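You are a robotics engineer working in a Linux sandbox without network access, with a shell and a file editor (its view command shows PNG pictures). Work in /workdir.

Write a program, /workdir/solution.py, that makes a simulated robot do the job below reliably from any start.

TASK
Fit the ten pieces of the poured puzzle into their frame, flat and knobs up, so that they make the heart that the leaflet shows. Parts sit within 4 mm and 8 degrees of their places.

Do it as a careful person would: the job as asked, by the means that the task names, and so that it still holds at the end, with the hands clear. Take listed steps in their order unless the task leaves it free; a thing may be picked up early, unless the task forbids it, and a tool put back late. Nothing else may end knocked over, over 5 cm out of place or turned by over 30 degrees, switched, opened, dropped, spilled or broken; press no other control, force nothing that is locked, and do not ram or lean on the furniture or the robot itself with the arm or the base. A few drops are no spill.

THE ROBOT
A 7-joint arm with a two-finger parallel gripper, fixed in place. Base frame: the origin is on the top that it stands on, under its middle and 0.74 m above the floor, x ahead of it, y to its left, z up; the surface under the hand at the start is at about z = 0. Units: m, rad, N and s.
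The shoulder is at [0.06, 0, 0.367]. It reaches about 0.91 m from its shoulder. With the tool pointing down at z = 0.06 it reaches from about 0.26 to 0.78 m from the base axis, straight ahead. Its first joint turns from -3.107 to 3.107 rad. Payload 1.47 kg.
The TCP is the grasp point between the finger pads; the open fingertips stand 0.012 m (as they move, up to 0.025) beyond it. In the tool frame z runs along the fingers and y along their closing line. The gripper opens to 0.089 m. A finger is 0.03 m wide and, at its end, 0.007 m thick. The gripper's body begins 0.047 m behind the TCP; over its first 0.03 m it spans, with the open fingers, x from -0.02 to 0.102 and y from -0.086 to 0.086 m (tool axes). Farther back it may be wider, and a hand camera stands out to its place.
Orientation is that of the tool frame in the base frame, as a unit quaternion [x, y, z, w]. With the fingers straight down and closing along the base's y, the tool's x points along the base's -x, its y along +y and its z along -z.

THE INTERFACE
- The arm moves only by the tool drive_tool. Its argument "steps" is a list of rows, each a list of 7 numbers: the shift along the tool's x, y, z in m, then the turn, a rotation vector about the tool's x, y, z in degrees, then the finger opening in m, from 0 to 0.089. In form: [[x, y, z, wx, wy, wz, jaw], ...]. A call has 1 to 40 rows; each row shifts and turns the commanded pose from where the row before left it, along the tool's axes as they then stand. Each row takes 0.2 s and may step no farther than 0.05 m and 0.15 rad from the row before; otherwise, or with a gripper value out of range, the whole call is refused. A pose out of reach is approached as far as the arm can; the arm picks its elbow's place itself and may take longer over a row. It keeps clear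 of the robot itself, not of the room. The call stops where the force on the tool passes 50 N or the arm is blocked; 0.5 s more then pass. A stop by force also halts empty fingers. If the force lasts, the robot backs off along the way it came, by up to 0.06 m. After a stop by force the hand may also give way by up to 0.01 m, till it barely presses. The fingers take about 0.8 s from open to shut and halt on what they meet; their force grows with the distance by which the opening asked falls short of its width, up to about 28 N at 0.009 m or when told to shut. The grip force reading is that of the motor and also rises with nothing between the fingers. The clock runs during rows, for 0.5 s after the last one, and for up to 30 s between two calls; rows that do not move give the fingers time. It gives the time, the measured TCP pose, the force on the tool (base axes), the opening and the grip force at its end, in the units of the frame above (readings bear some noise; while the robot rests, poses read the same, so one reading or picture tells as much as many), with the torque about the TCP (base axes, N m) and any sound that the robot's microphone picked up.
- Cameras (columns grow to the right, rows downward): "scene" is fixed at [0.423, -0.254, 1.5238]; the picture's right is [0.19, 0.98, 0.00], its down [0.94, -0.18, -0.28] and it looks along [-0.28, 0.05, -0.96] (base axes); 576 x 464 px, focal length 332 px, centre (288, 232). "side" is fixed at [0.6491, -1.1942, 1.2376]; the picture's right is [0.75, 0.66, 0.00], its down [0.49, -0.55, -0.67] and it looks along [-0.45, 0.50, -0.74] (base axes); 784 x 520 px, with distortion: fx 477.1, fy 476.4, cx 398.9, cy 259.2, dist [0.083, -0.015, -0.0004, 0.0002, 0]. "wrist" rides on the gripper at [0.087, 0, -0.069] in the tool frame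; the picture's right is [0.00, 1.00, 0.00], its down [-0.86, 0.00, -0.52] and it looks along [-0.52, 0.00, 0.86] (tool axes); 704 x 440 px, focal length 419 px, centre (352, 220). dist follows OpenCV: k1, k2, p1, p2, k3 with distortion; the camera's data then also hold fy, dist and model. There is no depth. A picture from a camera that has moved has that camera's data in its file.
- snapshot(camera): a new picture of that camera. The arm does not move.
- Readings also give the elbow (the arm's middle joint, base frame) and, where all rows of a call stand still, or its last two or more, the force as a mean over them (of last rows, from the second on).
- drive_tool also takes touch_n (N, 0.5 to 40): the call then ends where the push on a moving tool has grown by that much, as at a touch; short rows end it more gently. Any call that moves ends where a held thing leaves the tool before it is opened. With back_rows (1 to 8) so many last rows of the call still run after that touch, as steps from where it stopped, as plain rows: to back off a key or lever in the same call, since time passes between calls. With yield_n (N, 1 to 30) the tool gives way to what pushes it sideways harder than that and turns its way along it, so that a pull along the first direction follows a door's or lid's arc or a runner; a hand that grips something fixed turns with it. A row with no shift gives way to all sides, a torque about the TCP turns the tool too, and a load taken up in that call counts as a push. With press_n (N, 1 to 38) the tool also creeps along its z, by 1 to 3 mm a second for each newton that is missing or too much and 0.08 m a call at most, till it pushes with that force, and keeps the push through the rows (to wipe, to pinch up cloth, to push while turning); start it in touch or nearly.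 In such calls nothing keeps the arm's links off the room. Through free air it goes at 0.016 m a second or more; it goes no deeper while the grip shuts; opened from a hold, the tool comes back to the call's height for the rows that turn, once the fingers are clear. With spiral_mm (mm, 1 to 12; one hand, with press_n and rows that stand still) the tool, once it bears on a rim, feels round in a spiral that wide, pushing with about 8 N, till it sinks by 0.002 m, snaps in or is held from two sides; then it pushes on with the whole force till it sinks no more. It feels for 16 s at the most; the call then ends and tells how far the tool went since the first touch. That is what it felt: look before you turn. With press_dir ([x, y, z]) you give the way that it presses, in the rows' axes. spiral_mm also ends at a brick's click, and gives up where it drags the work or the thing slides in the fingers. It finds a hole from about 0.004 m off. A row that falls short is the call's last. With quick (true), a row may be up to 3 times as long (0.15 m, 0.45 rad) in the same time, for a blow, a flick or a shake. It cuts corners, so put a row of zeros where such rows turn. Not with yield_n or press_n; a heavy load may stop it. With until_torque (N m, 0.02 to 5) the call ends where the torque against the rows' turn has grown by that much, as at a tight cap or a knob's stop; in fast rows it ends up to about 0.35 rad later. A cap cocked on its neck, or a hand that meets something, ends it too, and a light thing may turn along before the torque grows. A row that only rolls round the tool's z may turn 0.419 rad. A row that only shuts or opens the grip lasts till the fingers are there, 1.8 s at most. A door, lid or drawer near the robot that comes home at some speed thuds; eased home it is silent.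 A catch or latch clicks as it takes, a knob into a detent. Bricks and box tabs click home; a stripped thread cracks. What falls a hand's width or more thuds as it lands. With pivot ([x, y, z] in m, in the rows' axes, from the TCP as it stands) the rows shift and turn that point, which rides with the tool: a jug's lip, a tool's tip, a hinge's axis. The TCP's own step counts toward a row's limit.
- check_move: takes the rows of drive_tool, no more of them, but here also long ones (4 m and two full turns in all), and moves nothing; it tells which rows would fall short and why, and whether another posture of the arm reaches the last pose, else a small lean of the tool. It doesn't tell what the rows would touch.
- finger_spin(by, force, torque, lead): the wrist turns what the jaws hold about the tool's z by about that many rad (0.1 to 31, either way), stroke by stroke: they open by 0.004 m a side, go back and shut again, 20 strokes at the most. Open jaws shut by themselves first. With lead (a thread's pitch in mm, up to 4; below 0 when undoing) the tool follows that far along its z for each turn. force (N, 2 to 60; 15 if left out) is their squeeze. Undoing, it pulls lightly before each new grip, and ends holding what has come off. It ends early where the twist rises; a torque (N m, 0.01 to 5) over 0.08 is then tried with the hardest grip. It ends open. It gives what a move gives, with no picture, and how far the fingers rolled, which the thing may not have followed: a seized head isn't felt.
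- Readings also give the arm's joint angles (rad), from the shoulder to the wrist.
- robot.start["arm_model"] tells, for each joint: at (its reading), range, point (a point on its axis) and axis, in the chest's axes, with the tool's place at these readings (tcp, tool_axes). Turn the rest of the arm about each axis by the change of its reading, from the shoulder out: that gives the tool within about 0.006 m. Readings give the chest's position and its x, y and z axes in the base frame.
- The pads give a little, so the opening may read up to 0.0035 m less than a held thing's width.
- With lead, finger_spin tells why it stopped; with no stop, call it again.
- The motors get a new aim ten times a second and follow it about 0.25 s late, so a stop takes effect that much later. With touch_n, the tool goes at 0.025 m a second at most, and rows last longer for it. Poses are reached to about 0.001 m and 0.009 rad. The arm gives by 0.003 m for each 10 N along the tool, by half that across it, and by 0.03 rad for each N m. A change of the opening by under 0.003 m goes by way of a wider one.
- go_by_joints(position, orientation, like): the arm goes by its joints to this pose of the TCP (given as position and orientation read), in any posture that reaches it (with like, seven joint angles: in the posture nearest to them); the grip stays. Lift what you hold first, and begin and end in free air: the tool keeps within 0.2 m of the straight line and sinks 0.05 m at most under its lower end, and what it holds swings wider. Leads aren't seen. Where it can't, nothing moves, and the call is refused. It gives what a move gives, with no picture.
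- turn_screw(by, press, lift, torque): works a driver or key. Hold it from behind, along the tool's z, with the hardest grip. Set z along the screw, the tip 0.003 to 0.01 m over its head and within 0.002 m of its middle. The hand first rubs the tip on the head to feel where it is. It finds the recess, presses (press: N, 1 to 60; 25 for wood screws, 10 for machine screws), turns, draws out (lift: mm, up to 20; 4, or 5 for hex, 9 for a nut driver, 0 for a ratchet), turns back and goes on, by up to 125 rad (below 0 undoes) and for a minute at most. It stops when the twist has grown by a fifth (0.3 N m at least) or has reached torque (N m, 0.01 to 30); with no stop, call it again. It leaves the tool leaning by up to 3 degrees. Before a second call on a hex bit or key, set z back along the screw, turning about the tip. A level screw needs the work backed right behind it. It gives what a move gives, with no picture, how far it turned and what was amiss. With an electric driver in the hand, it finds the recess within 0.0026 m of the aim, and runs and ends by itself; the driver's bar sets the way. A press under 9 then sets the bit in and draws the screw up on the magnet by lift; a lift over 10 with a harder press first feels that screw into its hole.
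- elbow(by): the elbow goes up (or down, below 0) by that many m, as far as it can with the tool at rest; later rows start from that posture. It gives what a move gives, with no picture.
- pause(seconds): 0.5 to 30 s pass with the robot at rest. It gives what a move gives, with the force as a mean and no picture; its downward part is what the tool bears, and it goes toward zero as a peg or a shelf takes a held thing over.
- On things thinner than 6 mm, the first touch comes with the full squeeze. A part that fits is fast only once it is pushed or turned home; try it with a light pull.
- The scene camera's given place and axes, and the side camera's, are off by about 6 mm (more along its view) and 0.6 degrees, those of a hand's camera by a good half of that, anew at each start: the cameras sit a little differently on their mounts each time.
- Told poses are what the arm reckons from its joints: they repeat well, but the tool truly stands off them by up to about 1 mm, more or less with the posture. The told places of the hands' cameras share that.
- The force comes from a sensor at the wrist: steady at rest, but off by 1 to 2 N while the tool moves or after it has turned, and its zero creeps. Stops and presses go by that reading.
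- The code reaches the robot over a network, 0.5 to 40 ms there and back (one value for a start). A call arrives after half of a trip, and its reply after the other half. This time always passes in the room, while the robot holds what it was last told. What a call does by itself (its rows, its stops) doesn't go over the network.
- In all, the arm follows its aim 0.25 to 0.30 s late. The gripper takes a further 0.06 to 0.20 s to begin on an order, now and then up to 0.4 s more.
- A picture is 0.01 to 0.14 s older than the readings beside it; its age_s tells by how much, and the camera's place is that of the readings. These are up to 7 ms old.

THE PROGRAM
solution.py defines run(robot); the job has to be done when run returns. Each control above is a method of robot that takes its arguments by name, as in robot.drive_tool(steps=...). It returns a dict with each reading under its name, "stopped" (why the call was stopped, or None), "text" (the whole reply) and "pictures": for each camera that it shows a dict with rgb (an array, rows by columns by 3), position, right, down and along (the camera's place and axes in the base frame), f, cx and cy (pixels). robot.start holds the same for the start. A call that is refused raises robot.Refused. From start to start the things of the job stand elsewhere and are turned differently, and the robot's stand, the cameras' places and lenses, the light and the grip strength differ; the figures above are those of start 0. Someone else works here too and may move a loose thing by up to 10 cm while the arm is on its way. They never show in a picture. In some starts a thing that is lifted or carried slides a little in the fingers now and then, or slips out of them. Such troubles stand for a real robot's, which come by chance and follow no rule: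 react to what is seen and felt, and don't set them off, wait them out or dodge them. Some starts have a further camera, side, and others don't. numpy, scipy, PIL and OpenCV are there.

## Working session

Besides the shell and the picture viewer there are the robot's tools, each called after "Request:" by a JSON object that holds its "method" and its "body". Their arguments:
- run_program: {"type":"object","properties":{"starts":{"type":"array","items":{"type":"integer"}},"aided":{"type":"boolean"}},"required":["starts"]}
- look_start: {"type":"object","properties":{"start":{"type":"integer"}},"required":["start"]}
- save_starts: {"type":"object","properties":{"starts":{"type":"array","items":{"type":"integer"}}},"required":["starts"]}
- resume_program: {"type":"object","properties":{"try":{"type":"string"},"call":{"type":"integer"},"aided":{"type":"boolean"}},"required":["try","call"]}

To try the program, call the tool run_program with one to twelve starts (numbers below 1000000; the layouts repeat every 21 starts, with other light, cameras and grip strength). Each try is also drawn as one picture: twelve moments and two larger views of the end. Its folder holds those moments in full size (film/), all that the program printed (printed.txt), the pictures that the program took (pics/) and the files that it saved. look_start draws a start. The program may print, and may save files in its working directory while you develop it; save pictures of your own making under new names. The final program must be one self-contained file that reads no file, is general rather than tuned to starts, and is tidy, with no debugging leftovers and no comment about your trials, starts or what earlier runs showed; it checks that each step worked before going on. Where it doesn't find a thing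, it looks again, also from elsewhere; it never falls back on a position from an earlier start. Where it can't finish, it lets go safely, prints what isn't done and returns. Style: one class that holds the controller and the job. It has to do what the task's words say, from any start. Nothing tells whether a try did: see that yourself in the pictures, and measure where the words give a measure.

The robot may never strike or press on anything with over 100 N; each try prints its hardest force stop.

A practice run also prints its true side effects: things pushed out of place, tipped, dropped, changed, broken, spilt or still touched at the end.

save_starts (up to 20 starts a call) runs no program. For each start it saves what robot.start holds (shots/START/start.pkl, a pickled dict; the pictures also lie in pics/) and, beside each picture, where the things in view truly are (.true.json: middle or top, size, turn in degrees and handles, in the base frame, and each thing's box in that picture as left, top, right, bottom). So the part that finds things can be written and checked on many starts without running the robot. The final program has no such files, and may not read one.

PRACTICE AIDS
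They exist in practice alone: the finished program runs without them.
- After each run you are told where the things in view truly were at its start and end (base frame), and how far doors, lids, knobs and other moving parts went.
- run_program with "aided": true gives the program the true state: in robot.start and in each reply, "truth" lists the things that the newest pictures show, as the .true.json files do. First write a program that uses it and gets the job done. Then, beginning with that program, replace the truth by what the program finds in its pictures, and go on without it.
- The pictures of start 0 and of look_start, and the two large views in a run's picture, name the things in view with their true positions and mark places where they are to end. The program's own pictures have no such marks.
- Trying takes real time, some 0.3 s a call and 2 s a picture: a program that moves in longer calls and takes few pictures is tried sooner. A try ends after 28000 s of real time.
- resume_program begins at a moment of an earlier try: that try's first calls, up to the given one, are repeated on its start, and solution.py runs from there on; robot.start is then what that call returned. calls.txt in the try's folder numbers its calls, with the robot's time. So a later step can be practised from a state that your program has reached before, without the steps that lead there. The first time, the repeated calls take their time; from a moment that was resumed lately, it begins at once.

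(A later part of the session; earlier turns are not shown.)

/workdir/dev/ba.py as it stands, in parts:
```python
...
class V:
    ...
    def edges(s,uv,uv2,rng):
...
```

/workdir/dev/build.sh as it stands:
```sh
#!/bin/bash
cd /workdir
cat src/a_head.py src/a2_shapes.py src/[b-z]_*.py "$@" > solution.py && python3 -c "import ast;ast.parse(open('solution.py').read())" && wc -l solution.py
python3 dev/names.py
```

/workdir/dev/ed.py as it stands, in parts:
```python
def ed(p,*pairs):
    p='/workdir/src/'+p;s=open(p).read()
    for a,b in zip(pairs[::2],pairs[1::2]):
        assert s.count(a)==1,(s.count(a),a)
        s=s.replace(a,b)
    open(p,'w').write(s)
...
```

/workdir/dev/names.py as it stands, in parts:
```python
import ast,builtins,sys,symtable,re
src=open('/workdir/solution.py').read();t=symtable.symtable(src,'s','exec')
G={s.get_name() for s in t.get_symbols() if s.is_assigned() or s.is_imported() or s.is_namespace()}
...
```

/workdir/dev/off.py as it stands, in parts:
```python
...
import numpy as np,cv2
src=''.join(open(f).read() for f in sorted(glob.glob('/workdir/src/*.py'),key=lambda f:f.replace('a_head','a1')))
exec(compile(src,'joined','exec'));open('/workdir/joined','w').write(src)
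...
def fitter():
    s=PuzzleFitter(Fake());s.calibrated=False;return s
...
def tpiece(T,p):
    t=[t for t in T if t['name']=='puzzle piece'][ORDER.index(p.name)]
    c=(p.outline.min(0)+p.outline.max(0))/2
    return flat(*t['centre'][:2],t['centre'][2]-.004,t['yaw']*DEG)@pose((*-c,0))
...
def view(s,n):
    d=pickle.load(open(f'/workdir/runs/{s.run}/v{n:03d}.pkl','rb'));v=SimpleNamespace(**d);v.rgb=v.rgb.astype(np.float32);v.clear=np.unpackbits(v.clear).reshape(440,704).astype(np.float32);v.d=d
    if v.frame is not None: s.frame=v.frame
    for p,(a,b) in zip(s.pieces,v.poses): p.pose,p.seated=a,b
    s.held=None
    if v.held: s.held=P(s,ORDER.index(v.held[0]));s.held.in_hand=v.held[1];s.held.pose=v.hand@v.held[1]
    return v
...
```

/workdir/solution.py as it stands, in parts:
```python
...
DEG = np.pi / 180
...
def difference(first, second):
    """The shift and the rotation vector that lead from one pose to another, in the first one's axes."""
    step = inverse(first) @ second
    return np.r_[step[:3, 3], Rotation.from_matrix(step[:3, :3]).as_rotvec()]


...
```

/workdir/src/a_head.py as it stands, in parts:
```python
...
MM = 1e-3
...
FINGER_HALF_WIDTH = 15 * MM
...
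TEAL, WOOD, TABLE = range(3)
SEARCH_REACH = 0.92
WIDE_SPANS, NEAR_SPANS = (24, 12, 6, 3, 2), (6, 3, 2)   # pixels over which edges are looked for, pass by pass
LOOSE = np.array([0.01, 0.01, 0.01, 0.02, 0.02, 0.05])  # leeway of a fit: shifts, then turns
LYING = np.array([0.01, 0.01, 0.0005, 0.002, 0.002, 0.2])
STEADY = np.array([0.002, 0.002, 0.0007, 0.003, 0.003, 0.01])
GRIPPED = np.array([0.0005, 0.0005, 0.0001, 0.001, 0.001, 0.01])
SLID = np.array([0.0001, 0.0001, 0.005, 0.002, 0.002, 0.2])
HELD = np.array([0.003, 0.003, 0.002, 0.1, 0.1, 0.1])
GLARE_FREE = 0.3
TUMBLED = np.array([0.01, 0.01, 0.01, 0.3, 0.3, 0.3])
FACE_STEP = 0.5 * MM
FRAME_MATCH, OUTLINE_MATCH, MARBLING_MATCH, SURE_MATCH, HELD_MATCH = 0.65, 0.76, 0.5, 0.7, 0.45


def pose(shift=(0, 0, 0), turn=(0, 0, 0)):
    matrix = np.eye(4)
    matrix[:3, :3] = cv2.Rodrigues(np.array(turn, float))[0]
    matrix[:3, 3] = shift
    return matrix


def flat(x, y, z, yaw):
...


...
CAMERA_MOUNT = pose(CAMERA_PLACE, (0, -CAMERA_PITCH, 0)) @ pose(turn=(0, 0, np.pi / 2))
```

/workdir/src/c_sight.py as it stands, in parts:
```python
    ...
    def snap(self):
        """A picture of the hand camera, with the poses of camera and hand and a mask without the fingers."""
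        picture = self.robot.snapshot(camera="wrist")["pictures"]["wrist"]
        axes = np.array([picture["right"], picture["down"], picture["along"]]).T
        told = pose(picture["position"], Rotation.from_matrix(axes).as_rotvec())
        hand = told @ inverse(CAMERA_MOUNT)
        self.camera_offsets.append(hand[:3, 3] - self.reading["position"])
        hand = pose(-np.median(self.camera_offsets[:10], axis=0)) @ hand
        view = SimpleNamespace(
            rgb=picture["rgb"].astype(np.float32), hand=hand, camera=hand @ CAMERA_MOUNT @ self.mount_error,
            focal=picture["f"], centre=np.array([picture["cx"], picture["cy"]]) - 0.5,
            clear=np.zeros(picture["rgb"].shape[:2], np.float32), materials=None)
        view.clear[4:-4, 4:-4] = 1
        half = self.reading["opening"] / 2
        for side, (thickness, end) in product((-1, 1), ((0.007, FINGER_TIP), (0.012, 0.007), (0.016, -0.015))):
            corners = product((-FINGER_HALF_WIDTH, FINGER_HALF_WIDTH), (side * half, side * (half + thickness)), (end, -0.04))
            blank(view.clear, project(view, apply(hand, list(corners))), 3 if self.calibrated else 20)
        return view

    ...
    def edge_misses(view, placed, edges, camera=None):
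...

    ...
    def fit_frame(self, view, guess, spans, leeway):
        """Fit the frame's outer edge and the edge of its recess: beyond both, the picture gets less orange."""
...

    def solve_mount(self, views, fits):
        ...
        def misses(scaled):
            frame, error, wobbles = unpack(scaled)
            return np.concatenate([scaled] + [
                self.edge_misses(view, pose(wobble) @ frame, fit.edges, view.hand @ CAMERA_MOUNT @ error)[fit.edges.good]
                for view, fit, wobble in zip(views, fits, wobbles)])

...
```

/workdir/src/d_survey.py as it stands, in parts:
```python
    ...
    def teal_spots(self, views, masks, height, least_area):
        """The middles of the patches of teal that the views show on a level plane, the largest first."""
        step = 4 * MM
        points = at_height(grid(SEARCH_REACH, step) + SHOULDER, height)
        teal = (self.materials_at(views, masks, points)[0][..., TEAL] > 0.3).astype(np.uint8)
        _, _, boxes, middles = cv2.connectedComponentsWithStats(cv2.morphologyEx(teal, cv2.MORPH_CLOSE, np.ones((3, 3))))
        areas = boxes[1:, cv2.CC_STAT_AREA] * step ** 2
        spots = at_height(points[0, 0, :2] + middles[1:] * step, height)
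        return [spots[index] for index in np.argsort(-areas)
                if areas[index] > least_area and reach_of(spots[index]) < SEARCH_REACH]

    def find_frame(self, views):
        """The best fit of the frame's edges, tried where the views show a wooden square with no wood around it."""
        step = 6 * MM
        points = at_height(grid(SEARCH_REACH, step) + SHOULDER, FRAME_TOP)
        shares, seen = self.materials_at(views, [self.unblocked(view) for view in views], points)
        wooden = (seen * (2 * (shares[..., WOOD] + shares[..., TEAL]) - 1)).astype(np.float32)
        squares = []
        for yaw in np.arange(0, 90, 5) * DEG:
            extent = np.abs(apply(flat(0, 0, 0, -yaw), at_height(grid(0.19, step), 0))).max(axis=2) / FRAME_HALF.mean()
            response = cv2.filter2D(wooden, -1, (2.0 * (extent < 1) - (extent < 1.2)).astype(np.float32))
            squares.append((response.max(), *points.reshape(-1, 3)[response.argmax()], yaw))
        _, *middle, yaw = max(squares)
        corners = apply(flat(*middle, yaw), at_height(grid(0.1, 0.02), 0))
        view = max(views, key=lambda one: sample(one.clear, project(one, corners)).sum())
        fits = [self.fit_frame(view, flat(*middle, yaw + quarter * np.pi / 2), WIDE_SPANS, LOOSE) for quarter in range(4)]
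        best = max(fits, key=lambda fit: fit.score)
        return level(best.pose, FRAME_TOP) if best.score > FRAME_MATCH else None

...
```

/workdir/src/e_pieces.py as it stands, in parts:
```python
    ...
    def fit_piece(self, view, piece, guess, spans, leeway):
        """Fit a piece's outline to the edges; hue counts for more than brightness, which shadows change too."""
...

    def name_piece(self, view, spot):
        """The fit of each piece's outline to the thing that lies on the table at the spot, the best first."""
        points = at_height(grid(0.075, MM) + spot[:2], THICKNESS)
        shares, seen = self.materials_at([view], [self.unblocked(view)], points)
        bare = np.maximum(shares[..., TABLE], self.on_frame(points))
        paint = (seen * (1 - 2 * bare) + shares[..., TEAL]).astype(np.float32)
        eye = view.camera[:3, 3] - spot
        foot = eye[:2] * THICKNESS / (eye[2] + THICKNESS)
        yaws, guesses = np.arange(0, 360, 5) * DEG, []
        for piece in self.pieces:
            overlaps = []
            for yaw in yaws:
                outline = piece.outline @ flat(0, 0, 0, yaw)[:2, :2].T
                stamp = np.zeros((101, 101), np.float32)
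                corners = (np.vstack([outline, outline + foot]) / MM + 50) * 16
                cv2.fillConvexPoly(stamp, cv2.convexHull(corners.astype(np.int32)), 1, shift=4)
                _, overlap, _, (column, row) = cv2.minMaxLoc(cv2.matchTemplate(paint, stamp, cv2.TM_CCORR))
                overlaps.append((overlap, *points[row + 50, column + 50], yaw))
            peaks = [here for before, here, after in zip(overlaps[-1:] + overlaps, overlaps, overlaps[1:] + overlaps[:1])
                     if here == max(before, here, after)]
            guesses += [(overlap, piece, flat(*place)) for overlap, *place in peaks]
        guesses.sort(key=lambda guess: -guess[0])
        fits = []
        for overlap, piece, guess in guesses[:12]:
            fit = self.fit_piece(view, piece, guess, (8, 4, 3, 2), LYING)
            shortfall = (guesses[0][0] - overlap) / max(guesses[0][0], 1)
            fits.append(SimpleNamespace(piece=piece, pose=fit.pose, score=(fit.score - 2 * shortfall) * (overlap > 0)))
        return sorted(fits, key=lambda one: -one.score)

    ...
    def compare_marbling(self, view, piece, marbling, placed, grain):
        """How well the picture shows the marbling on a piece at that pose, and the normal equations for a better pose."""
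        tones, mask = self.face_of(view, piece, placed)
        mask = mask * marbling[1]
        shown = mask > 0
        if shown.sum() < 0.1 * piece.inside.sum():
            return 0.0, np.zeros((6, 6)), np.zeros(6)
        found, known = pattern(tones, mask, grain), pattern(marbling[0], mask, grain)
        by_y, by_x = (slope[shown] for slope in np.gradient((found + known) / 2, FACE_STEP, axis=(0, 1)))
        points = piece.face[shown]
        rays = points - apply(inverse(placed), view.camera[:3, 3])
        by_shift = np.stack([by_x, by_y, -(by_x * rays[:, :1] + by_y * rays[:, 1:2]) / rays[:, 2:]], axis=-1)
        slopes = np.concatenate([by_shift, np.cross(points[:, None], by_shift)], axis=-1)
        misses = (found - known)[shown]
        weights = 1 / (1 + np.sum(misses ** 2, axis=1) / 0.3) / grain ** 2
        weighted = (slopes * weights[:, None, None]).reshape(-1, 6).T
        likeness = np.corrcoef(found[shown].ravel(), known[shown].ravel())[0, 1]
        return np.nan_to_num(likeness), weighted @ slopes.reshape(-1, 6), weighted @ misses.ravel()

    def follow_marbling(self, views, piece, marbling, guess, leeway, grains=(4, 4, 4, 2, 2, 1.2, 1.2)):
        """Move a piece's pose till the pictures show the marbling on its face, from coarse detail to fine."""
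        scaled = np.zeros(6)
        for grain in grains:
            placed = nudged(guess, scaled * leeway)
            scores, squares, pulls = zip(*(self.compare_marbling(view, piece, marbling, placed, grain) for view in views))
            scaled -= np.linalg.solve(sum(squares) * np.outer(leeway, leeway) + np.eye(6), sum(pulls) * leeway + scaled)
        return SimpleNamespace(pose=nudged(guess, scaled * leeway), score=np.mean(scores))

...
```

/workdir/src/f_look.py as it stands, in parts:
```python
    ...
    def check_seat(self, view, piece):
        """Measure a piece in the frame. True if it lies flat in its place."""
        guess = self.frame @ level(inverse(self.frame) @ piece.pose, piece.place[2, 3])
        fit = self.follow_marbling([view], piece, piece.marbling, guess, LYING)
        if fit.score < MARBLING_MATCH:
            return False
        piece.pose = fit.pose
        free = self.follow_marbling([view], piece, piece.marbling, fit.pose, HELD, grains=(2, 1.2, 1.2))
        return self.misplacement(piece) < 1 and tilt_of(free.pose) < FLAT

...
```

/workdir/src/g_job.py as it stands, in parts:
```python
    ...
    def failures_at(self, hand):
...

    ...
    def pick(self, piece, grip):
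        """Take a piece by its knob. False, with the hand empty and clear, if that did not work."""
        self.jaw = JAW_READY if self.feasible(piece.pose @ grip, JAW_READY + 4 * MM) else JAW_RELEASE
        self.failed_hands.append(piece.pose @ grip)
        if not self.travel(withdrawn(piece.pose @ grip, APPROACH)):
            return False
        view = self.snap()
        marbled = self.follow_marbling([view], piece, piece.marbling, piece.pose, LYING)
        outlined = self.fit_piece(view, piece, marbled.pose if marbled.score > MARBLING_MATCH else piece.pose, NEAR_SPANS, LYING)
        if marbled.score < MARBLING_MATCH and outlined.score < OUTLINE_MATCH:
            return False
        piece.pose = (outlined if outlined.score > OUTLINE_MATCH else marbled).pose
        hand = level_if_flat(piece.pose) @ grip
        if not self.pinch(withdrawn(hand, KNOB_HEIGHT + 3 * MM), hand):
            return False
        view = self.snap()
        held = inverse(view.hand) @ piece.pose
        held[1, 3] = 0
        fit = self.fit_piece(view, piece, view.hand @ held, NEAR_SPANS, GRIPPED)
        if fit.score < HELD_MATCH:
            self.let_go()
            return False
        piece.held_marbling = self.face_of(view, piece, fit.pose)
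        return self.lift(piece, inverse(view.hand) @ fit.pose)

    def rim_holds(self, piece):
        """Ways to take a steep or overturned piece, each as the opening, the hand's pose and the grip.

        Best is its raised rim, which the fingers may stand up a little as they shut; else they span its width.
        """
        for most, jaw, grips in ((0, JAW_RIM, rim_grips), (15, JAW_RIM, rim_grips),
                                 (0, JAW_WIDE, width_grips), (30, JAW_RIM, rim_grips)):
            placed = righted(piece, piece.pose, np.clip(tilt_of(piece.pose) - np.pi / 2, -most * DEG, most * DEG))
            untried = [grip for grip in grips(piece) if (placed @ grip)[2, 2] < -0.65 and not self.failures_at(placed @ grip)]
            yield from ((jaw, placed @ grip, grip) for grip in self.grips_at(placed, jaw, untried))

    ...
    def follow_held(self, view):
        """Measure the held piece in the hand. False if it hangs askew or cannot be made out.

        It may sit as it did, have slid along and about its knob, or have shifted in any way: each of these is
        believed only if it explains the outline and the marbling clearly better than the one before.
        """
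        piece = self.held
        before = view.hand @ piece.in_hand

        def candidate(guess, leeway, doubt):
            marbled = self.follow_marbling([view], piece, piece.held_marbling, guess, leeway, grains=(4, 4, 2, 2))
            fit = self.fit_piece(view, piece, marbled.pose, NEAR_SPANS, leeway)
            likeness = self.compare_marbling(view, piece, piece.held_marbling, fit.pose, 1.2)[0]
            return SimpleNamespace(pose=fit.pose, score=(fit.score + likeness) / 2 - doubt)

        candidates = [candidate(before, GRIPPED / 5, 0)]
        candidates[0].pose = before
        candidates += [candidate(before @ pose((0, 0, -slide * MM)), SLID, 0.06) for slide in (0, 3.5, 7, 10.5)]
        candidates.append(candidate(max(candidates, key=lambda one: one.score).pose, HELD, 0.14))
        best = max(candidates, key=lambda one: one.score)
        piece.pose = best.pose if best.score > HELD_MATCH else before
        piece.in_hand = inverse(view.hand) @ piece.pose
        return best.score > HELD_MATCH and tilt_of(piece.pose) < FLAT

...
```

```bash
cd /workdir && cat > /tmp/e.py <<'EOF'
exec(open('/workdir/dev/ed.py').read())
ed('c_sight.py',
'''            corners = product((-FINGER_HALF_WIDTH, FINGER_HALF_WIDTH), (side * half, side * (half + thickness)), (end, -0.04))
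''','''            faces = (side * half, side * (half + thickness))
            corners = product((-FINGER_HALF_WIDTH, FINGER_HALF_WIDTH), faces, (end, -0.04))
''',
'''            return np.concatenate([scaled] + [
                self.edge_misses(view, pose(wobble) @ frame, fit.edges, view.hand @ CAMERA_MOUNT @ error)[fit.edges.good]
''','''            mount = CAMERA_MOUNT @ error
            return np.concatenate([scaled] + [
                self.edge_misses(view, pose(wobble) @ frame, fit.edges, view.hand @ mount)[fit.edges.good]
''')
ed('d_survey.py',
'''        _, _, boxes, middles = cv2.connectedComponentsWithStats(cv2.morphologyEx(teal, cv2.MORPH_CLOSE, np.ones((3, 3))))
''','''        teal = cv2.morphologyEx(teal, cv2.MORPH_CLOSE, np.ones((3, 3)))
        _, _, boxes, middles = cv2.connectedComponentsWithStats(teal)
''',
'''        fits = [self.fit_frame(view, flat(*middle, yaw + quarter * np.pi / 2), WIDE_SPANS, LOOSE) for quarter in range(4)]
        best = max(fits, key=lambda fit: fit.score)
''','''        guesses = [flat(*middle, yaw + quarter * np.pi / 2) for quarter in range(4)]
        best = max((self.fit_frame(view, guess, WIDE_SPANS, LOOSE) for guess in guesses), key=lambda fit: fit.score)
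''')
ed('e_pieces.py',
'''            peaks = [here for before, here, after in zip(overlaps[-1:] + overlaps, overlaps, overlaps[1:] + overlaps[:1])
                     if here == max(before, here, after)]
''','''            triples = zip(overlaps[-1:] + overlaps, overlaps, overlaps[1:] + overlaps[:1])
            peaks = [here for before, here, after in triples if here == max(before, here, after)]
''',
'"""How well the picture shows the marbling on a piece at that pose, and the normal equations for a better pose."""',
'"""How well the picture shows the marbling at that pose, and the normal equations for a better pose."""',
'''            scores, squares, pulls = zip(*(self.compare_marbling(view, piece, marbling, placed, grain) for view in views))
''','''            comparisons = [self.compare_marbling(view, piece, marbling, placed, grain) for view in views]
            scores, squares, pulls = zip(*comparisons)
''')
ed('g_job.py',
'''        outlined = self.fit_piece(view, piece, marbled.pose if marbled.score > MARBLING_MATCH else piece.pose, NEAR_SPANS, LYING)
''','''        guess = marbled.pose if marbled.score > MARBLING_MATCH else piece.pose
        outlined = self.fit_piece(view, piece, guess, NEAR_SPANS, LYING)
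''',
'''            untried = [grip for grip in grips(piece) if (placed @ grip)[2, 2] < -0.65 and not self.failures_at(placed @ grip)]
''','''            downward = [grip for grip in grips(piece) if (placed @ grip)[2, 2] < -0.65]
            untried = [grip for grip in downward if not self.failures_at(placed @ grip)]
''')
s=open('/workdir/src/a_head.py').read()
a=s.index('SEARCH_REACH = 0.92');b=s.index('\n\ndef pose(')
s=s[:a]+'''SEARCH_REACH = 0.92
FACE_STEP = 0.5 * MM        # the grain at which a piece's marbling is remembered
GLARE_FREE = 0.3            # the share of a face that has to show as teal for that
WIDE_SPANS, NEAR_SPANS = (24, 12, 6, 3, 2), (6, 3, 2)   # pixels over which edges are looked for, pass by pass
# The least scores at which fits are believed.
FRAME_MATCH, OUTLINE_MATCH, MARBLING_MATCH, SURE_MATCH, HELD_MATCH = 0.65, 0.76, 0.5, 0.7, 0.45
# How far a fit may stray from its guess: three shifts, then three turns.
LOOSE = np.array([0.01, 0.01, 0.01, 0.02, 0.02, 0.05])              # the frame, roughly known
STEADY = np.array([0.002, 0.002, 0.0007, 0.003, 0.003, 0.01])       # the frame, well known
LYING = np.array([0.01, 0.01, 0.0005, 0.002, 0.002, 0.2])           # a piece that lies flat
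TUMBLED = np.array([0.01, 0.01, 0.01, 0.3, 0.3, 0.3])               # a piece that has fallen
GRIPPED = np.array([0.0005, 0.0005, 0.0001, 0.001, 0.001, 0.01])    # a piece as the fingers have shut on it
SLID = np.array([0.0001, 0.0001, 0.005, 0.002, 0.002, 0.2])         # a piece whose knob has slid in them
ASKEW = np.array([0.003, 0.003, 0.002, 0.1, 0.1, 0.1])              # a piece that may have tipped a little
'''+s[b:]
open('/workdir/src/a_head.py','w').write(s)
ed('g_job.py','.pose, HELD, 0.14','.pose, ASKEW, 0.14')
ed('f_look.py','fit.pose, HELD, grains','fit.pose, ASKEW, grains')
EOF
python3 /tmp/e.py; dev/build.sh; awk 'length>120' solution.py; grep -n -i "trial\|start [0-9]\|earlier\|debug\|dbg\|pickle\|open(" solution.py; python3 - <<'EOF'
import re
s=open('/workdir/solution.py').read()
print('3+ blank', [s[:m.start()].count('\n')+1 for m in re.finditer(r'\n\n\n\n',s)])
print('method after 2 blanks', [s[:m.start()].count('\n')+1 for m in re.finditer(r'\n\n\n    ',s)])
print('no blank before section', [s[:m.start()].count('\n')+1 for m in re.finditer(r'[^\n]\n    # ----',s)])
print('def without 2 blanks', [s[:m.start()].count('\n')+1 for m in re.finditer(r'[^\n]\n?\n(def|class) ',s)])
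print('trailing ws', len(re.findall(r' +\n',s)), repr(s[-40:]))
EOF
```

```text
1547 solution.py
3+ blank [197]
method after 2 blanks []
no blank before section [964, 1160]
def without 2 blanks []
trailing ws 0 '(robot):\n    PuzzleFitter(robot).work()\n'
```

```bash
cd /workdir && python3 - <<'EOF'
import glob,re
F=sorted(glob.glob('src/*.py'),key=lambda f:f.replace('a_head','a1'))
for f,n in zip(F,F[1:]+[None]):
    s=open(f).read().strip('\n')+'\n'
    if n: s+='\n' if open(n).read().strip('\n').startswith('    ') else '\n\n'
    open(f,'w').write(s)
EOF
dev/build.sh; python3 - <<'EOF'
import re
s=open('/workdir/solution.py').read()
print([len(re.findall(p,s)) for p in (r'\n\n\n\n',r'\n\n\n    ',r'[^\n]\n    # ----',r'[^\n]\n?\n(def|class) ')])
EOF
cat > dev/verify.py <<'EOF'
# stdin: lines "start  fx fy fyaw ; x y z yaw ; ..." in mm and degrees
exec(open('/workdir/dev/off.py').read())
s=fitter()
for l in sys.stdin:
    if not l.strip(): continue
    h,*R=[[float(x) for x in t.split()] for t in l.split(';')]
    F=flat(h[1]*MM,h[2]*MM,.026,h[3]*DEG);T=[dict(name='puzzle piece',centre=np.array(r[:3])*MM,yaw=r[3]) for r in R]
    E=np.array([difference(F@p.place,tpiece(T,p)) for p in s.pieces])
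    print(int(h[0]),f'worst {np.linalg.norm(E[:,:2],axis=1).max()*1e3:.1f} mm, height {abs(E[:,2]).max()*1e3:.1f} mm, turn {abs(E[:,5]).max()/DEG:.0f} deg')
EOF
dev/build.sh dev/trace.py
```

```text
1548 solution.py
[0, 0, 0, 0]
1641 solution.py
UNDEFINED _before run
```

Request:
{"method": "run_program", "body": {"starts": [221,222,223,225,226,227,228,229,230,231,232,233]}}

```text
start 221: the program ran to its end; ended at 629 s after 342 calls; force stops 0; side effects: none; picture: runs/024_start221/film.png
truly, at the start (base frame, m): puzzle frame middle [0.303, -0.275, 0.013], turned -90.0 degrees; puzzle piece middle [0.039, -0.543, 0.012], turned -99.0 degrees; puzzle piece middle [0.176, -0.455, 0.012], turned -21.0 degrees; puzzle piece middle [0.051, -0.176, 0.012], turned 17.0 degrees; puzzle piece middle [0.304, 0.073, 0.012], turned 172.0 degrees; puzzle piece middle [0.327, -0.056, 0.012], turned -61.0 degrees; puzzle piece middle [0.52, 0.018, 0.012], turned 48.0 degrees; puzzle piece middle [0.345, -0.443, 0.012], turned -103.0 degrees; puzzle piece middle [0.054, -0.304, 0.012], turned -61.0 degrees; puzzle piece middle [0.168, -0.019, 0.012], turned -59.0 degrees; puzzle piece middle [0.432, -0.608, 0.012], turned -94.0 degrees; dabbing brush middle [0.156, -0.735, 0.028], turned -90.0 degrees; brush holder middle [0.169, -0.755, 0.02], turned -90.0 degrees; upright stir stick middle [0.188, -0.819, 0.069], turned -90.0 degrees; bare plywood heart middle [0.31, -0.746, 0.035], turned -82.0 degrees; board rest middle [0.315, -0.745, 0.016], turned -90.0 degrees
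truly, at the end (base frame, m): puzzle frame middle [0.303, -0.275, 0.013], turned -90.0 degrees; puzzle piece middle [0.337, -0.21, 0.032], turned -90.0 degrees; puzzle piece middle [0.357, -0.241, 0.032], turned -90.0 degrees; puzzle piece middle [0.318, -0.253, 0.032], turned -89.0 degrees; puzzle piece middle [0.251, -0.251, 0.032], turned -90.0 degrees; puzzle piece middle [0.293, -0.225, 0.032], turned -90.0 degrees; puzzle piece middle [0.308, -0.296, 0.032], turned -89.0 degrees; puzzle piece middle [0.249, -0.3, 0.032], turned -90.0 degrees; puzzle piece middle [0.354, -0.299, 0.032], turned -90.0 degrees; puzzle piece middle [0.297, -0.337, 0.032], turned -90.0 degrees; puzzle piece middle [0.348, -0.341, 0.032], turned -90.0 degrees; puzzle leaflet middle [0.527, -0.284, 0.133], turned -88.0 degrees
All ten pieces lie in their places.
clock 629.0 calls 342 pics 105 cpu 114 tries [1, 2, 1, 2, 1, 3, 1, 1, 1, 1]

start 222: the program ran to its end; ended at 602 s after 334 calls; force stops 0; side effects: none; picture: runs/024_start222/film.png
truly, at the start (base frame, m): puzzle frame middle [0.388, 0.336, 0.013], turned 2.0 degrees; puzzle piece middle [0.707, 0.383, 0.012], turned -173.0 degrees; puzzle piece middle [0.422, 0.094, 0.012], turned -97.0 degrees; puzzle piece middle [0.113, 0.27, 0.012], turned -164.0 degrees; puzzle piece middle [0.161, 0.439, 0.012], turned -87.0 degrees; puzzle piece middle [0.214, 0.325, 0.012], turned -24.0 degrees; puzzle piece middle [0.024, 0.319, 0.012], turned -174.0 degrees; puzzle piece middle [0.629, 0.325, 0.012], turned -89.0 degrees; puzzle piece middle [0.58, 0.422, 0.012], turned 48.0 degrees; puzzle piece middle [0.175, 0.149, 0.012], turned 31.0 degrees; puzzle piece middle [0.634, 0.095, 0.012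], turned -29.0 degrees
truly, at the end (base frame, m): puzzle frame middle [0.388, 0.336, 0.013], turned 2.0 degrees; puzzle piece middle [0.323, 0.367, 0.032], turned 2.0 degrees; puzzle piece middle [0.353, 0.388, 0.032], turned 2.0 degrees; puzzle piece middle [0.366, 0.35, 0.032], turned 3.0 degrees; puzzle piece middle [0.368, 0.281, 0.032], turned 2.0 degrees; puzzle piece middle [0.339, 0.323, 0.032], turned 2.0 degrees; puzzle piece middle [0.41, 0.342, 0.032], turned 2.0 degrees; puzzle piece middle [0.415, 0.283, 0.032], turned 2.0 degrees; puzzle piece middle [0.411, 0.388, 0.032], turned 2.0 degrees; puzzle piece middle [0.451, 0.333, 0.032], turned 2.0 degrees; puzzle piece middle [0.452, 0.384, 0.032], turned 2.0 degrees
All ten pieces lie in their places.
clock 602.2 calls 334 pics 105 cpu 98 tries [1, 1, 1, 3, 1, 1, 2, 1, 1, 1]

start 223: the program ran to its end; ended at 571 s after 317 calls; force stops 0; side effects: none; picture: runs/024_start223/film.png
truly, at the start (base frame, m): puzzle frame middle [0.435, 0.009, 0.013], turned 51.0 degrees; puzzle piece middle [0.772, -0.119, 0.012], turned -127.0 degrees; puzzle piece middle [0.559, -0.356, 0.012], turned -140.0 degrees; puzzle piece middle [0.241, -0.058, 0.012], turned 47.0 degrees; puzzle piece middle [0.331, 0.178, 0.012], turned -145.0 degrees; puzzle piece middle [0.26, 0.126, 0.012], turned -145.0 degrees; puzzle piece middle [0.276, 0.326, 0.012], turned -29.0 degrees; puzzle piece middle [0.64, -0.136, 0.012], turned -46.0 degrees; puzzle piece middle [0.447, -0.296, 0.012], turned -29.0 degrees; puzzle piece middle [0.219, 0.257, 0.012], turned 93.0 degrees; puzzle piece middle [0.669, -0.235, 0.012], turned 113.0 degrees; puzzle leaflet middle [0.643, 0.195, 0.133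], turned -44.0 degrees
truly, at the end (base frame, m): puzzle frame middle [0.435, 0.009, 0.013], turned 51.0 degrees; puzzle piece middle [0.367, -0.02, 0.032], turned 51.0 degrees; puzzle piece middle [0.372, 0.017, 0.032], turned 51.0 degrees; puzzle piece middle [0.409, 0.001, 0.032], turned 52.0 degrees; puzzle piece middle [0.462, -0.044, 0.032], turned 50.0 degrees; puzzle piece middle [0.413, -0.037, 0.032], turned 50.0 degrees; puzzle piece middle [0.445, 0.028, 0.032], turned 52.0 degrees; puzzle piece middle [0.493, -0.006, 0.032], turned 50.0 degrees; puzzle piece middle [0.411, 0.06, 0.032], turned 50.0 degrees; puzzle piece middle [0.479, 0.053, 0.032], turned 51.0 degrees; puzzle piece middle [0.442, 0.089, 0.032], turned 50.0 degrees; puzzle leaflet middle [0.643, 0.195, 0.133], turned -44.0 degrees
All ten pieces lie in their places.
clock 571.4 calls 317 pics 97 cpu 100 tries [1, 1, 1, 1, 1, 2, 2, 1, 1, 1]

start 225: the program ran to its end; ended at 648 s after 364 calls; force stops 0; side effects: none; picture: runs/024_start225/film.png
truly, at the start (base frame, m): puzzle frame middle [0.447, 0.199, 0.013], turned -3.0 degrees; puzzle piece middle [0.736, 0.37, 0.012], turned 16.0 degrees; puzzle piece middle [0.597, 0.01, 0.012], turned 94.0 degrees; puzzle piece middle [0.247, 0.091, 0.012], turned 21.0 degrees; puzzle piece middle [0.121, 0.336, 0.012], turned -162.0 degrees; puzzle piece middle [0.258, 0.261, 0.012], turned 9.0 degrees; puzzle piece middle [0.156, 0.237, 0.012], turned -107.0 degrees; puzzle piece middle [0.629, 0.285, 0.012], turned -38.0 degrees; puzzle piece middle [0.622, 0.127, 0.012], turned 23.0 degrees; puzzle piece middle [0.165, 0.12, 0.012], turned 83.0 degrees; puzzle piece middle [0.709, 0.084, 0.012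], turned 131.0 degrees; puzzle leaflet middle [0.432, 0.497, 0.133], turned 1.0 degrees
truly, at the end (base frame, m): puzzle frame middle [0.447, 0.199, 0.013], turned -3.0 degrees; puzzle piece middle [0.385, 0.235, 0.032], turned -3.0 degrees; puzzle piece middle [0.417, 0.255, 0.032], turned -2.0 degrees; puzzle piece middle [0.427, 0.215, 0.032], turned -2.0 degrees; puzzle piece middle [0.421, 0.147, 0.032], turned -3.0 degrees; puzzle piece middle [0.397, 0.19, 0.032], turned -3.0 degrees; puzzle piece middle [0.469, 0.203, 0.032], turned -2.0 degrees; puzzle piece middle [0.471, 0.144, 0.032], turned -3.0 degrees; puzzle piece middle [0.474, 0.248, 0.032], turned -3.0 degrees; puzzle piece middle [0.51, 0.19, 0.032], turned -3.0 degrees; puzzle piece middle [0.516, 0.243, 0.032], turned -2.0 degrees
All ten pieces lie in their places.
clock 648.2 calls 364 pics 116 cpu 137 tries [1, 4, 1, 2, 1, 1, 2, 1, 1, 1]

start 226: the program ran to its end; ended at 605 s after 323 calls; force stops 0; side effects: none; picture: runs/024_start226/film.png
truly, at the start (base frame, m): puzzle frame middle [0.427, -0.218, 0.013], turned -48.0 degrees; puzzle piece middle [0.523, -0.457, 0.012], turned 141.0 degrees; puzzle piece middle [0.742, -0.292, 0.012], turned 45.0 degrees; puzzle piece middle [0.284, -0.078, 0.012], turned -17.0 degrees; puzzle piece middle [0.211, 0.144, 0.012], turned 8.0 degrees; puzzle piece middle [0.364, -0.007, 0.012], turned 81.0 degrees; puzzle piece middle [0.283, 0.03, 0.012], turned -42.0 degrees; puzzle piece middle [0.614, -0.285, 0.012], turned 154.0 degrees; puzzle piece middle [0.562, -0.368, 0.012], turned -165.0 degrees; puzzle piece middle [0.203, -0.016, 0.012], turned 7.0 degrees; puzzle piece middle [0.331, -0.39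, 0.012], turned -69.0 degrees; puzzle leaflet middle [0.628, -0.008, 0.133], turned -45.0 degrees
truly, at the end (base frame, m): puzzle frame middle [0.427, -0.218, 0.013], turned -48.0 degrees; puzzle piece middle [0.409, -0.147, 0.032], turned -48.0 degrees; puzzle piece middle [0.446, -0.158, 0.032], turned -48.0 degrees; puzzle piece middle [0.424, -0.193, 0.032], turned -47.0 degrees; puzzle piece middle [0.372, -0.236, 0.032], turned -48.0 degrees; puzzle piece middle [0.386, -0.188, 0.032], turned -49.0 degrees; puzzle piece middle [0.445, -0.231, 0.032], turned -49.0 degrees; puzzle piece middle [0.404, -0.273, 0.032], turned -49.0 degrees; puzzle piece middle [0.481, -0.203, 0.032], turned -49.0 degrees; puzzle piece middle [0.465, -0.269, 0.032], turned -48.0 degrees; puzzle piece middle [0.506, -0.237, 0.032], turned -48.0 degrees; puzzle leaflet middle [0.628, -0.008, 0.133], turned -45.0 degrees
All ten pieces lie in their places.
clock 604.6 calls 323 pics 98 cpu 118 tries [1, 1, 1, 2, 1, 1, 1, 2, 3, 1]

start 227: the program ran to its end; ended at 649 s after 348 calls; force stops 0; side effects: none; picture: runs/024_start227/film.png
truly, at the start (base frame, m): puzzle frame middle [0.209, -0.345, 0.013], turned -90.0 degrees; puzzle piece middle [0.462, -0.63, 0.012], turned 163.0 degrees; puzzle piece middle [0.22, -0.512, 0.012], turned 74.0 degrees; puzzle piece middle [0.042, -0.197, 0.012], turned -3.0 degrees; puzzle piece middle [0.141, -0.177, 0.012], turned 166.0 degrees; puzzle piece middle [0.25, 0.026, 0.012], turned 61.0 degrees; puzzle piece middle [0.318, -0.169, 0.012], turned 4.0 degrees; puzzle piece middle [-0.026, -0.399, 0.012], turned -119.0 degrees; puzzle piece middle [0.035, -0.572, 0.012], turned -162.0 degrees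; puzzle piece middle [0.305, -0.069, 0.012], turned 81.0 degrees; puzzle piece middle [0.215, -0.646, 0.012], turned -114.0 degrees; puzzle leaflet middle [0.489, -0.35, 0.133], turned -90.0 degrees
truly, at the end (base frame, m): puzzle frame middle [0.209, -0.345, 0.013], turned -90.0 degrees; puzzle piece middle [0.242, -0.279, 0.032], turned -90.0 degrees; puzzle piece middle [0.262, -0.312, 0.032], turned -90.0 degrees; puzzle piece middle [0.223, -0.323, 0.032], turned -89.0 degrees; puzzle piece middle [0.155, -0.322, 0.032], turned -90.0 degrees; puzzle piece middle [0.197, -0.295, 0.032], turned -90.0 degrees; puzzle piece middle [0.214, -0.366, 0.032], turned -89.0 degrees; puzzle piece middle [0.154, -0.37, 0.032], turned -90.0 degrees; puzzle piece middle [0.26, -0.368, 0.032], turned -90.0 degrees; puzzle piece middle [0.203, -0.407, 0.032], turned -89.0 degrees; puzzle piece middle [0.256, -0.41, 0.032], turned -90.0 degrees; puzzle leaflet middle [0.489, -0.35, 0.133], turned -90.0 degrees
All ten pieces lie in their places.
clock 649.1 calls 348 pics 101 cpu 106 tries [2, 1, 2, 1, 1, 2, 2, 1, 1, 1]

start 228: the program ran to its end; ended at 517 s after 297 calls; force stops 0; side effects: none; picture: runs/024_start228/film.png
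truly, at the start (base frame, m): puzzle frame middle [0.59, -0.136, 0.013], turned -55.0 degrees; puzzle piece middle [0.766, -0.36, 0.012], turned -20.0 degrees; puzzle piece middle [0.613, -0.37, 0.012], turned -120.0 degrees; puzzle piece middle [0.3, 0.092, 0.012], turned 58.0 degrees; puzzle piece middle [0.528, 0.064, 0.012], turned -37.0 degrees; puzzle piece middle [0.444, -0.012, 0.012], turned -72.0 degrees; puzzle piece middle [0.406, 0.131, 0.012], turned 22.0 degrees; puzzle piece middle [0.809, -0.23, 0.012], turned -74.0 degrees; puzzle piece middle [0.477, -0.384, 0.012], turned 166.0 degrees; puzzle piece middle [0.333, -0.095, 0.012], turned 5.0 degrees; puzzle piece middle [0.559, -0.482, 0.012], turned -116.0 degrees; puzzle leaflet middle [0.739, 0.094, 0.133], turned -45.0 degrees
truly, at the end (base frame, m): puzzle frame middle [0.59, -0.136, 0.013], turned -55.0 degrees; puzzle piece middle [0.581, -0.063, 0.032], turned -55.0 degrees; puzzle piece middle [0.615, -0.079, 0.032], turned -55.0 degrees; puzzle piece middle [0.589, -0.111, 0.032], turned -53.0 degrees; puzzle piece middle [0.532, -0.148, 0.032], turned -55.0 degrees; puzzle piece middle [0.552, -0.101, 0.032], turned -55.0 degrees; puzzle piece middle [0.606, -0.151, 0.032], turned -54.0 degrees; puzzle piece middle [0.559, -0.188, 0.032], turned -55.0 degrees; puzzle piece middle [0.646, -0.127, 0.032], turned -56.0 degrees; puzzle piece middle [0.62, -0.191, 0.032], turned -55.0 degrees; puzzle piece middle [0.665, -0.165, 0.032], turned -56.0 degrees
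All ten pieces lie in their places.
clock 517.4 calls 297 pics 93 cpu 100 tries [1, 2, 1, 1, 1, 1, 2, 1, 1, 1]

start 229: the program ran to its end; ended at 560 s after 318 calls; force stops 0; side effects: none; picture: runs/024_start229/film.png
truly, at the start (base frame, m): puzzle frame middle [0.397, 0.313, 0.013], turned -6.0 degrees; puzzle piece middle [0.572, 0.307, 0.012], turned -148.0 degrees; puzzle piece middle [0.766, 0.37, 0.012], turned 49.0 degrees; puzzle piece middle [0.169, 0.219, 0.012], turned 13.0 degrees; puzzle piece middle [0.029, 0.503, 0.012], turned -62.0 degrees; puzzle piece middle [0.173, 0.367, 0.012], turned -24.0 degrees; puzzle piece middle [0.242, 0.525, 0.012], turned -156.0 degrees; puzzle piece middle [0.685, 0.377, 0.012], turned 3.0 degrees; puzzle piece middle [0.494, 0.152, 0.012], turned -95.0 degrees; puzzle piece middle [0.428, 0.074, 0.012], turned 77.0 degrees; puzzle piece middle [0.659, 0.27, 0.012], turned 27.0 degrees
truly, at the end (base frame, m): puzzle frame middle [0.397, 0.313, 0.013], turned -6.0 degrees; puzzle piece middle [0.336, 0.352, 0.032], turned -5.0 degrees; puzzle piece middle [0.37, 0.369, 0.032], turned -5.0 degrees; puzzle piece middle [0.377, 0.329, 0.032], turned -4.0 degrees; puzzle piece middle [0.369, 0.261, 0.032], turned -6.0 degrees; puzzle piece middle [0.347, 0.306, 0.032], turned -6.0 degrees; puzzle piece middle [0.419, 0.316, 0.032], turned -5.0 degrees; puzzle piece middle [0.417, 0.255, 0.032], turned -5.0 degrees; puzzle piece middle [0.426, 0.36, 0.032], turned -5.0 degrees; puzzle piece middle [0.458, 0.3, 0.032], turned -6.0 degrees; puzzle piece middle [0.466, 0.353, 0.032], turned -5.0 degrees
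All ten pieces lie in their places.
clock 560.5 calls 318 pics 100 cpu 106 tries [1, 3, 1, 1, 1, 1, 1, 1, 2, 1]

start 230: the program ran to its end; ended at 560 s after 313 calls; force stops 0; side effects: none; picture: runs/024_start230/film.png
truly, at the start (base frame, m): puzzle frame middle [0.336, 0.318, 0.013], turned -3.0 degrees; puzzle piece middle [0.686, 0.439, 0.012], turned 30.0 degrees; puzzle piece middle [0.504, 0.295, 0.012], turned 163.0 degrees; puzzle piece middle [0.228, 0.134, 0.012], turned 17.0 degrees; puzzle piece middle [0.163, 0.444, 0.012], turned -93.0 degrees; puzzle piece middle [0.46, 0.119, 0.012], turned 125.0 degrees; puzzle piece middle [-0.009, 0.417, 0.012], turned 34.0 degrees; puzzle piece middle [0.584, 0.427, 0.012], turned 5.0 degrees; puzzle piece middle [0.605, 0.315, 0.012], turned 72.0 degrees; puzzle piece middle [0.097, 0.344, 0.012], turned 50.0 degrees; puzzle piece middle [0.591, 0.191, 0.012], turned 148.0 degrees; puzzle leaflet middle [0.285, 0.586, 0.133], turned -1.0 degrees
truly, at the end (base frame, m): puzzle frame middle [0.336, 0.318, 0.013], turned -3.0 degrees; puzzle piece middle [0.272, 0.353, 0.032], turned -3.0 degrees; puzzle piece middle [0.306, 0.372, 0.032], turned -3.0 degrees; puzzle piece middle [0.315, 0.333, 0.032], turned -1.0 degrees; puzzle piece middle [0.311, 0.265, 0.032], turned -2.0 degrees; puzzle piece middle [0.286, 0.309, 0.032], turned -2.0 degrees; puzzle piece middle [0.357, 0.321, 0.032], turned -2.0 degrees; puzzle piece middle [0.359, 0.262, 0.032], turned -2.0 degrees; puzzle piece middle [0.362, 0.367, 0.032], turned -3.0 degrees; puzzle piece middle [0.398, 0.309, 0.032], turned -2.0 degrees; puzzle piece middle [0.403, 0.361, 0.032], turned -2.0 degrees
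All ten pieces lie in their places.
clock 560.3 calls 313 pics 99 cpu 108 tries [2, 1, 1, 1, 1, 1, 2, 1, 1, 1]

start 231: the program ran to its end; ended at 547 s after 296 calls; force stops 0; side effects: none; picture: runs/024_start231/film.png
truly, at the start (base frame, m): puzzle frame middle [0.473, 0.008, 0.013], turned -38.0 degrees; puzzle piece middle [0.762, -0.084, 0.012], turned 124.0 degrees; puzzle piece middle [0.524, -0.37, 0.012], turned -170.0 degrees; puzzle piece middle [0.306, 0.126, 0.012], turned 7.0 degrees; puzzle piece middle [0.345, 0.239, 0.012], turned -146.0 degrees; puzzle piece middle [0.334, -0.173, 0.012], turned -92.0 degrees; puzzle piece middle [0.302, 0.363, 0.012], turned 39.0 degrees; puzzle piece middle [0.68, -0.228, 0.012], turned 155.0 degrees; puzzle piece middle [0.582, -0.177, 0.012], turned -57.0 degrees; puzzle piece middle [0.202, 0.169, 0.012], turned -4.0 degrees; puzzle piece middle [0.446, -0.29, 0.012], turned -15.0 degrees
truly, at the end (base frame, m): puzzle frame middle [0.473, 0.008, 0.013], turned -38.0 degrees; puzzle piece middle [0.442, 0.073, 0.032], turned -38.0 degrees; puzzle piece middle [0.48, 0.07, 0.032], turned -38.0 degrees; puzzle piece middle [0.464, 0.032, 0.032], turned -36.0 degrees; puzzle piece middle [0.421, -0.021, 0.032], turned -38.0 degrees; puzzle piece middle [0.427, 0.029, 0.032], turned -38.0 degrees; puzzle piece middle [0.493, -0.001, 0.032], turned -37.0 degrees; puzzle piece middle [0.46, -0.052, 0.032], turned -38.0 degrees; puzzle piece middle [0.522, 0.033, 0.032], turned -38.0 degrees; puzzle piece middle [0.519, -0.035, 0.032], turned -38.0 degrees; puzzle piece middle [0.553, 0.005, 0.032], turned -38.0 degrees; puzzle leaflet middle [0.623, 0.21, 0.133],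 turned -45.0 degrees
All ten pieces lie in their places.
clock 547.3 calls 296 pics 94 cpu 107 tries [1, 1, 1, 2, 1, 1, 1, 1, 1, 1]

start 232: the program ran to its end; ended at 523 s after 292 calls; force stops 0; side effects: none; picture: runs/024_start232/film.png
truly, at the start (base frame, m): puzzle frame middle [0.308, -0.099, 0.013], turned -78.0 degrees; puzzle piece middle [0.237, -0.291, 0.012], turned -161.0 degrees; puzzle piece middle [0.416, -0.458, 0.012], turned -3.0 degrees; puzzle piece middle [0.486, 0.205, 0.012], turned -97.0 degrees; puzzle piece middle [0.301, 0.216, 0.012], turned -40.0 degrees; puzzle piece middle [0.409, 0.098, 0.012], turned 17.0 degrees; puzzle piece middle [0.3, 0.113, 0.012], turned -101.0 degrees; puzzle piece middle [0.083, -0.276, 0.012], turned -63.0 degrees; puzzle piece middle [0.41, -0.332, 0.012], turned -38.0 degrees; puzzle piece middle [0.187, 0.186, 0.012], turned -45.0 degrees; puzzle piece middle [0.226, -0.409, 0.012], turned -28.0 degrees; puzzle leaflet middle [0.594, -0.102, 0.133], turned -91.0 degrees
truly, at the end (base frame, m): puzzle frame middle [0.308, -0.099, 0.013], turned -78.0 degrees; puzzle piece middle [0.327, -0.029, 0.032], turned -78.0 degrees; puzzle piece middle [0.353, -0.057, 0.032], turned -78.0 degrees; puzzle piece middle [0.318, -0.075, 0.032], turned -78.0 degrees; puzzle piece middle [0.25, -0.089, 0.032], turned -78.0 degrees; puzzle piece middle [0.287, -0.054, 0.032], turned -78.0 degrees; puzzle piece middle [0.316, -0.12, 0.032], turned -77.0 degrees; puzzle piece middle [0.259, -0.136, 0.032], turned -78.0 degrees; puzzle piece middle [0.362, -0.112, 0.032], turned -78.0 degrees; puzzle piece middle [0.315, -0.162, 0.032], turned -78.0 degrees; puzzle piece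 middle [0.367, -0.153, 0.032], turned -78.0 degrees; puzzle leaflet middle [0.594, -0.102, 0.133], turned -91.0 degrees
All ten pieces lie in their places.
clock 523.2 calls 292 pics 89 cpu 103 tries [1, 1, 1, 2, 1, 1, 1, 1, 1, 1]

start 233: the program ran to its end; ended at 549 s after 302 calls; force stops 0; side effects: none; picture: runs/024_start233/film.png
truly, at the start (base frame, m): puzzle frame middle [0.417, 0.101, 0.013], turned 102.0 degrees; puzzle piece middle [0.719, 0.395, 0.012], turned 101.0 degrees; puzzle piece middle [0.639, 0.283, 0.012], turned 125.0 degrees; puzzle piece middle [0.409, 0.322, 0.012], turned 95.0 degrees; puzzle piece middle [0.149, 0.351, 0.012], turned -11.0 degrees; puzzle piece middle [0.073, 0.454, 0.012], turned -143.0 degrees; puzzle piece middle [0.162, 0.242, 0.012], turned 154.0 degrees; puzzle piece middle [0.496, 0.348, 0.012], turned 180.0 degrees; puzzle piece middle [0.597, 0.029, 0.012], turned -3.0 degrees; puzzle piece middle [0.318, 0.372, 0.012], turned -65.0 degrees; puzzle piece middle [0.612, 0.157, 0.012], turned -52.0 degrees
truly, at the end (base frame, m): puzzle frame middle [0.417, 0.101, 0.013], turned 102.0 degrees; puzzle piece middle [0.398, 0.031, 0.032], turned 101.0 degrees; puzzle piece middle [0.371, 0.058, 0.032], turned 101.0 degrees; puzzle piece middle [0.408, 0.077, 0.032], turned 103.0 degrees; puzzle piece middle [0.475, 0.09, 0.032], turned 102.0 degrees; puzzle piece middle [0.439, 0.055, 0.032], turned 102.0 degrees; puzzle piece middle [0.409, 0.121, 0.032], turned 101.0 degrees; puzzle piece middle [0.466, 0.137, 0.032], turned 102.0 degrees; puzzle piece middle [0.362, 0.116, 0.032], turned 101.0 degrees; puzzle piece middle [0.41, 0.163, 0.032], turned 102.0 degrees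; puzzle piece middle [0.358, 0.157, 0.032], turned 101.0 degrees
All ten pieces lie in their places.
clock 548.8 calls 302 pics 95 cpu 100 tries [1, 2, 1, 1, 1, 1, 2, 1, 1, 1]
```

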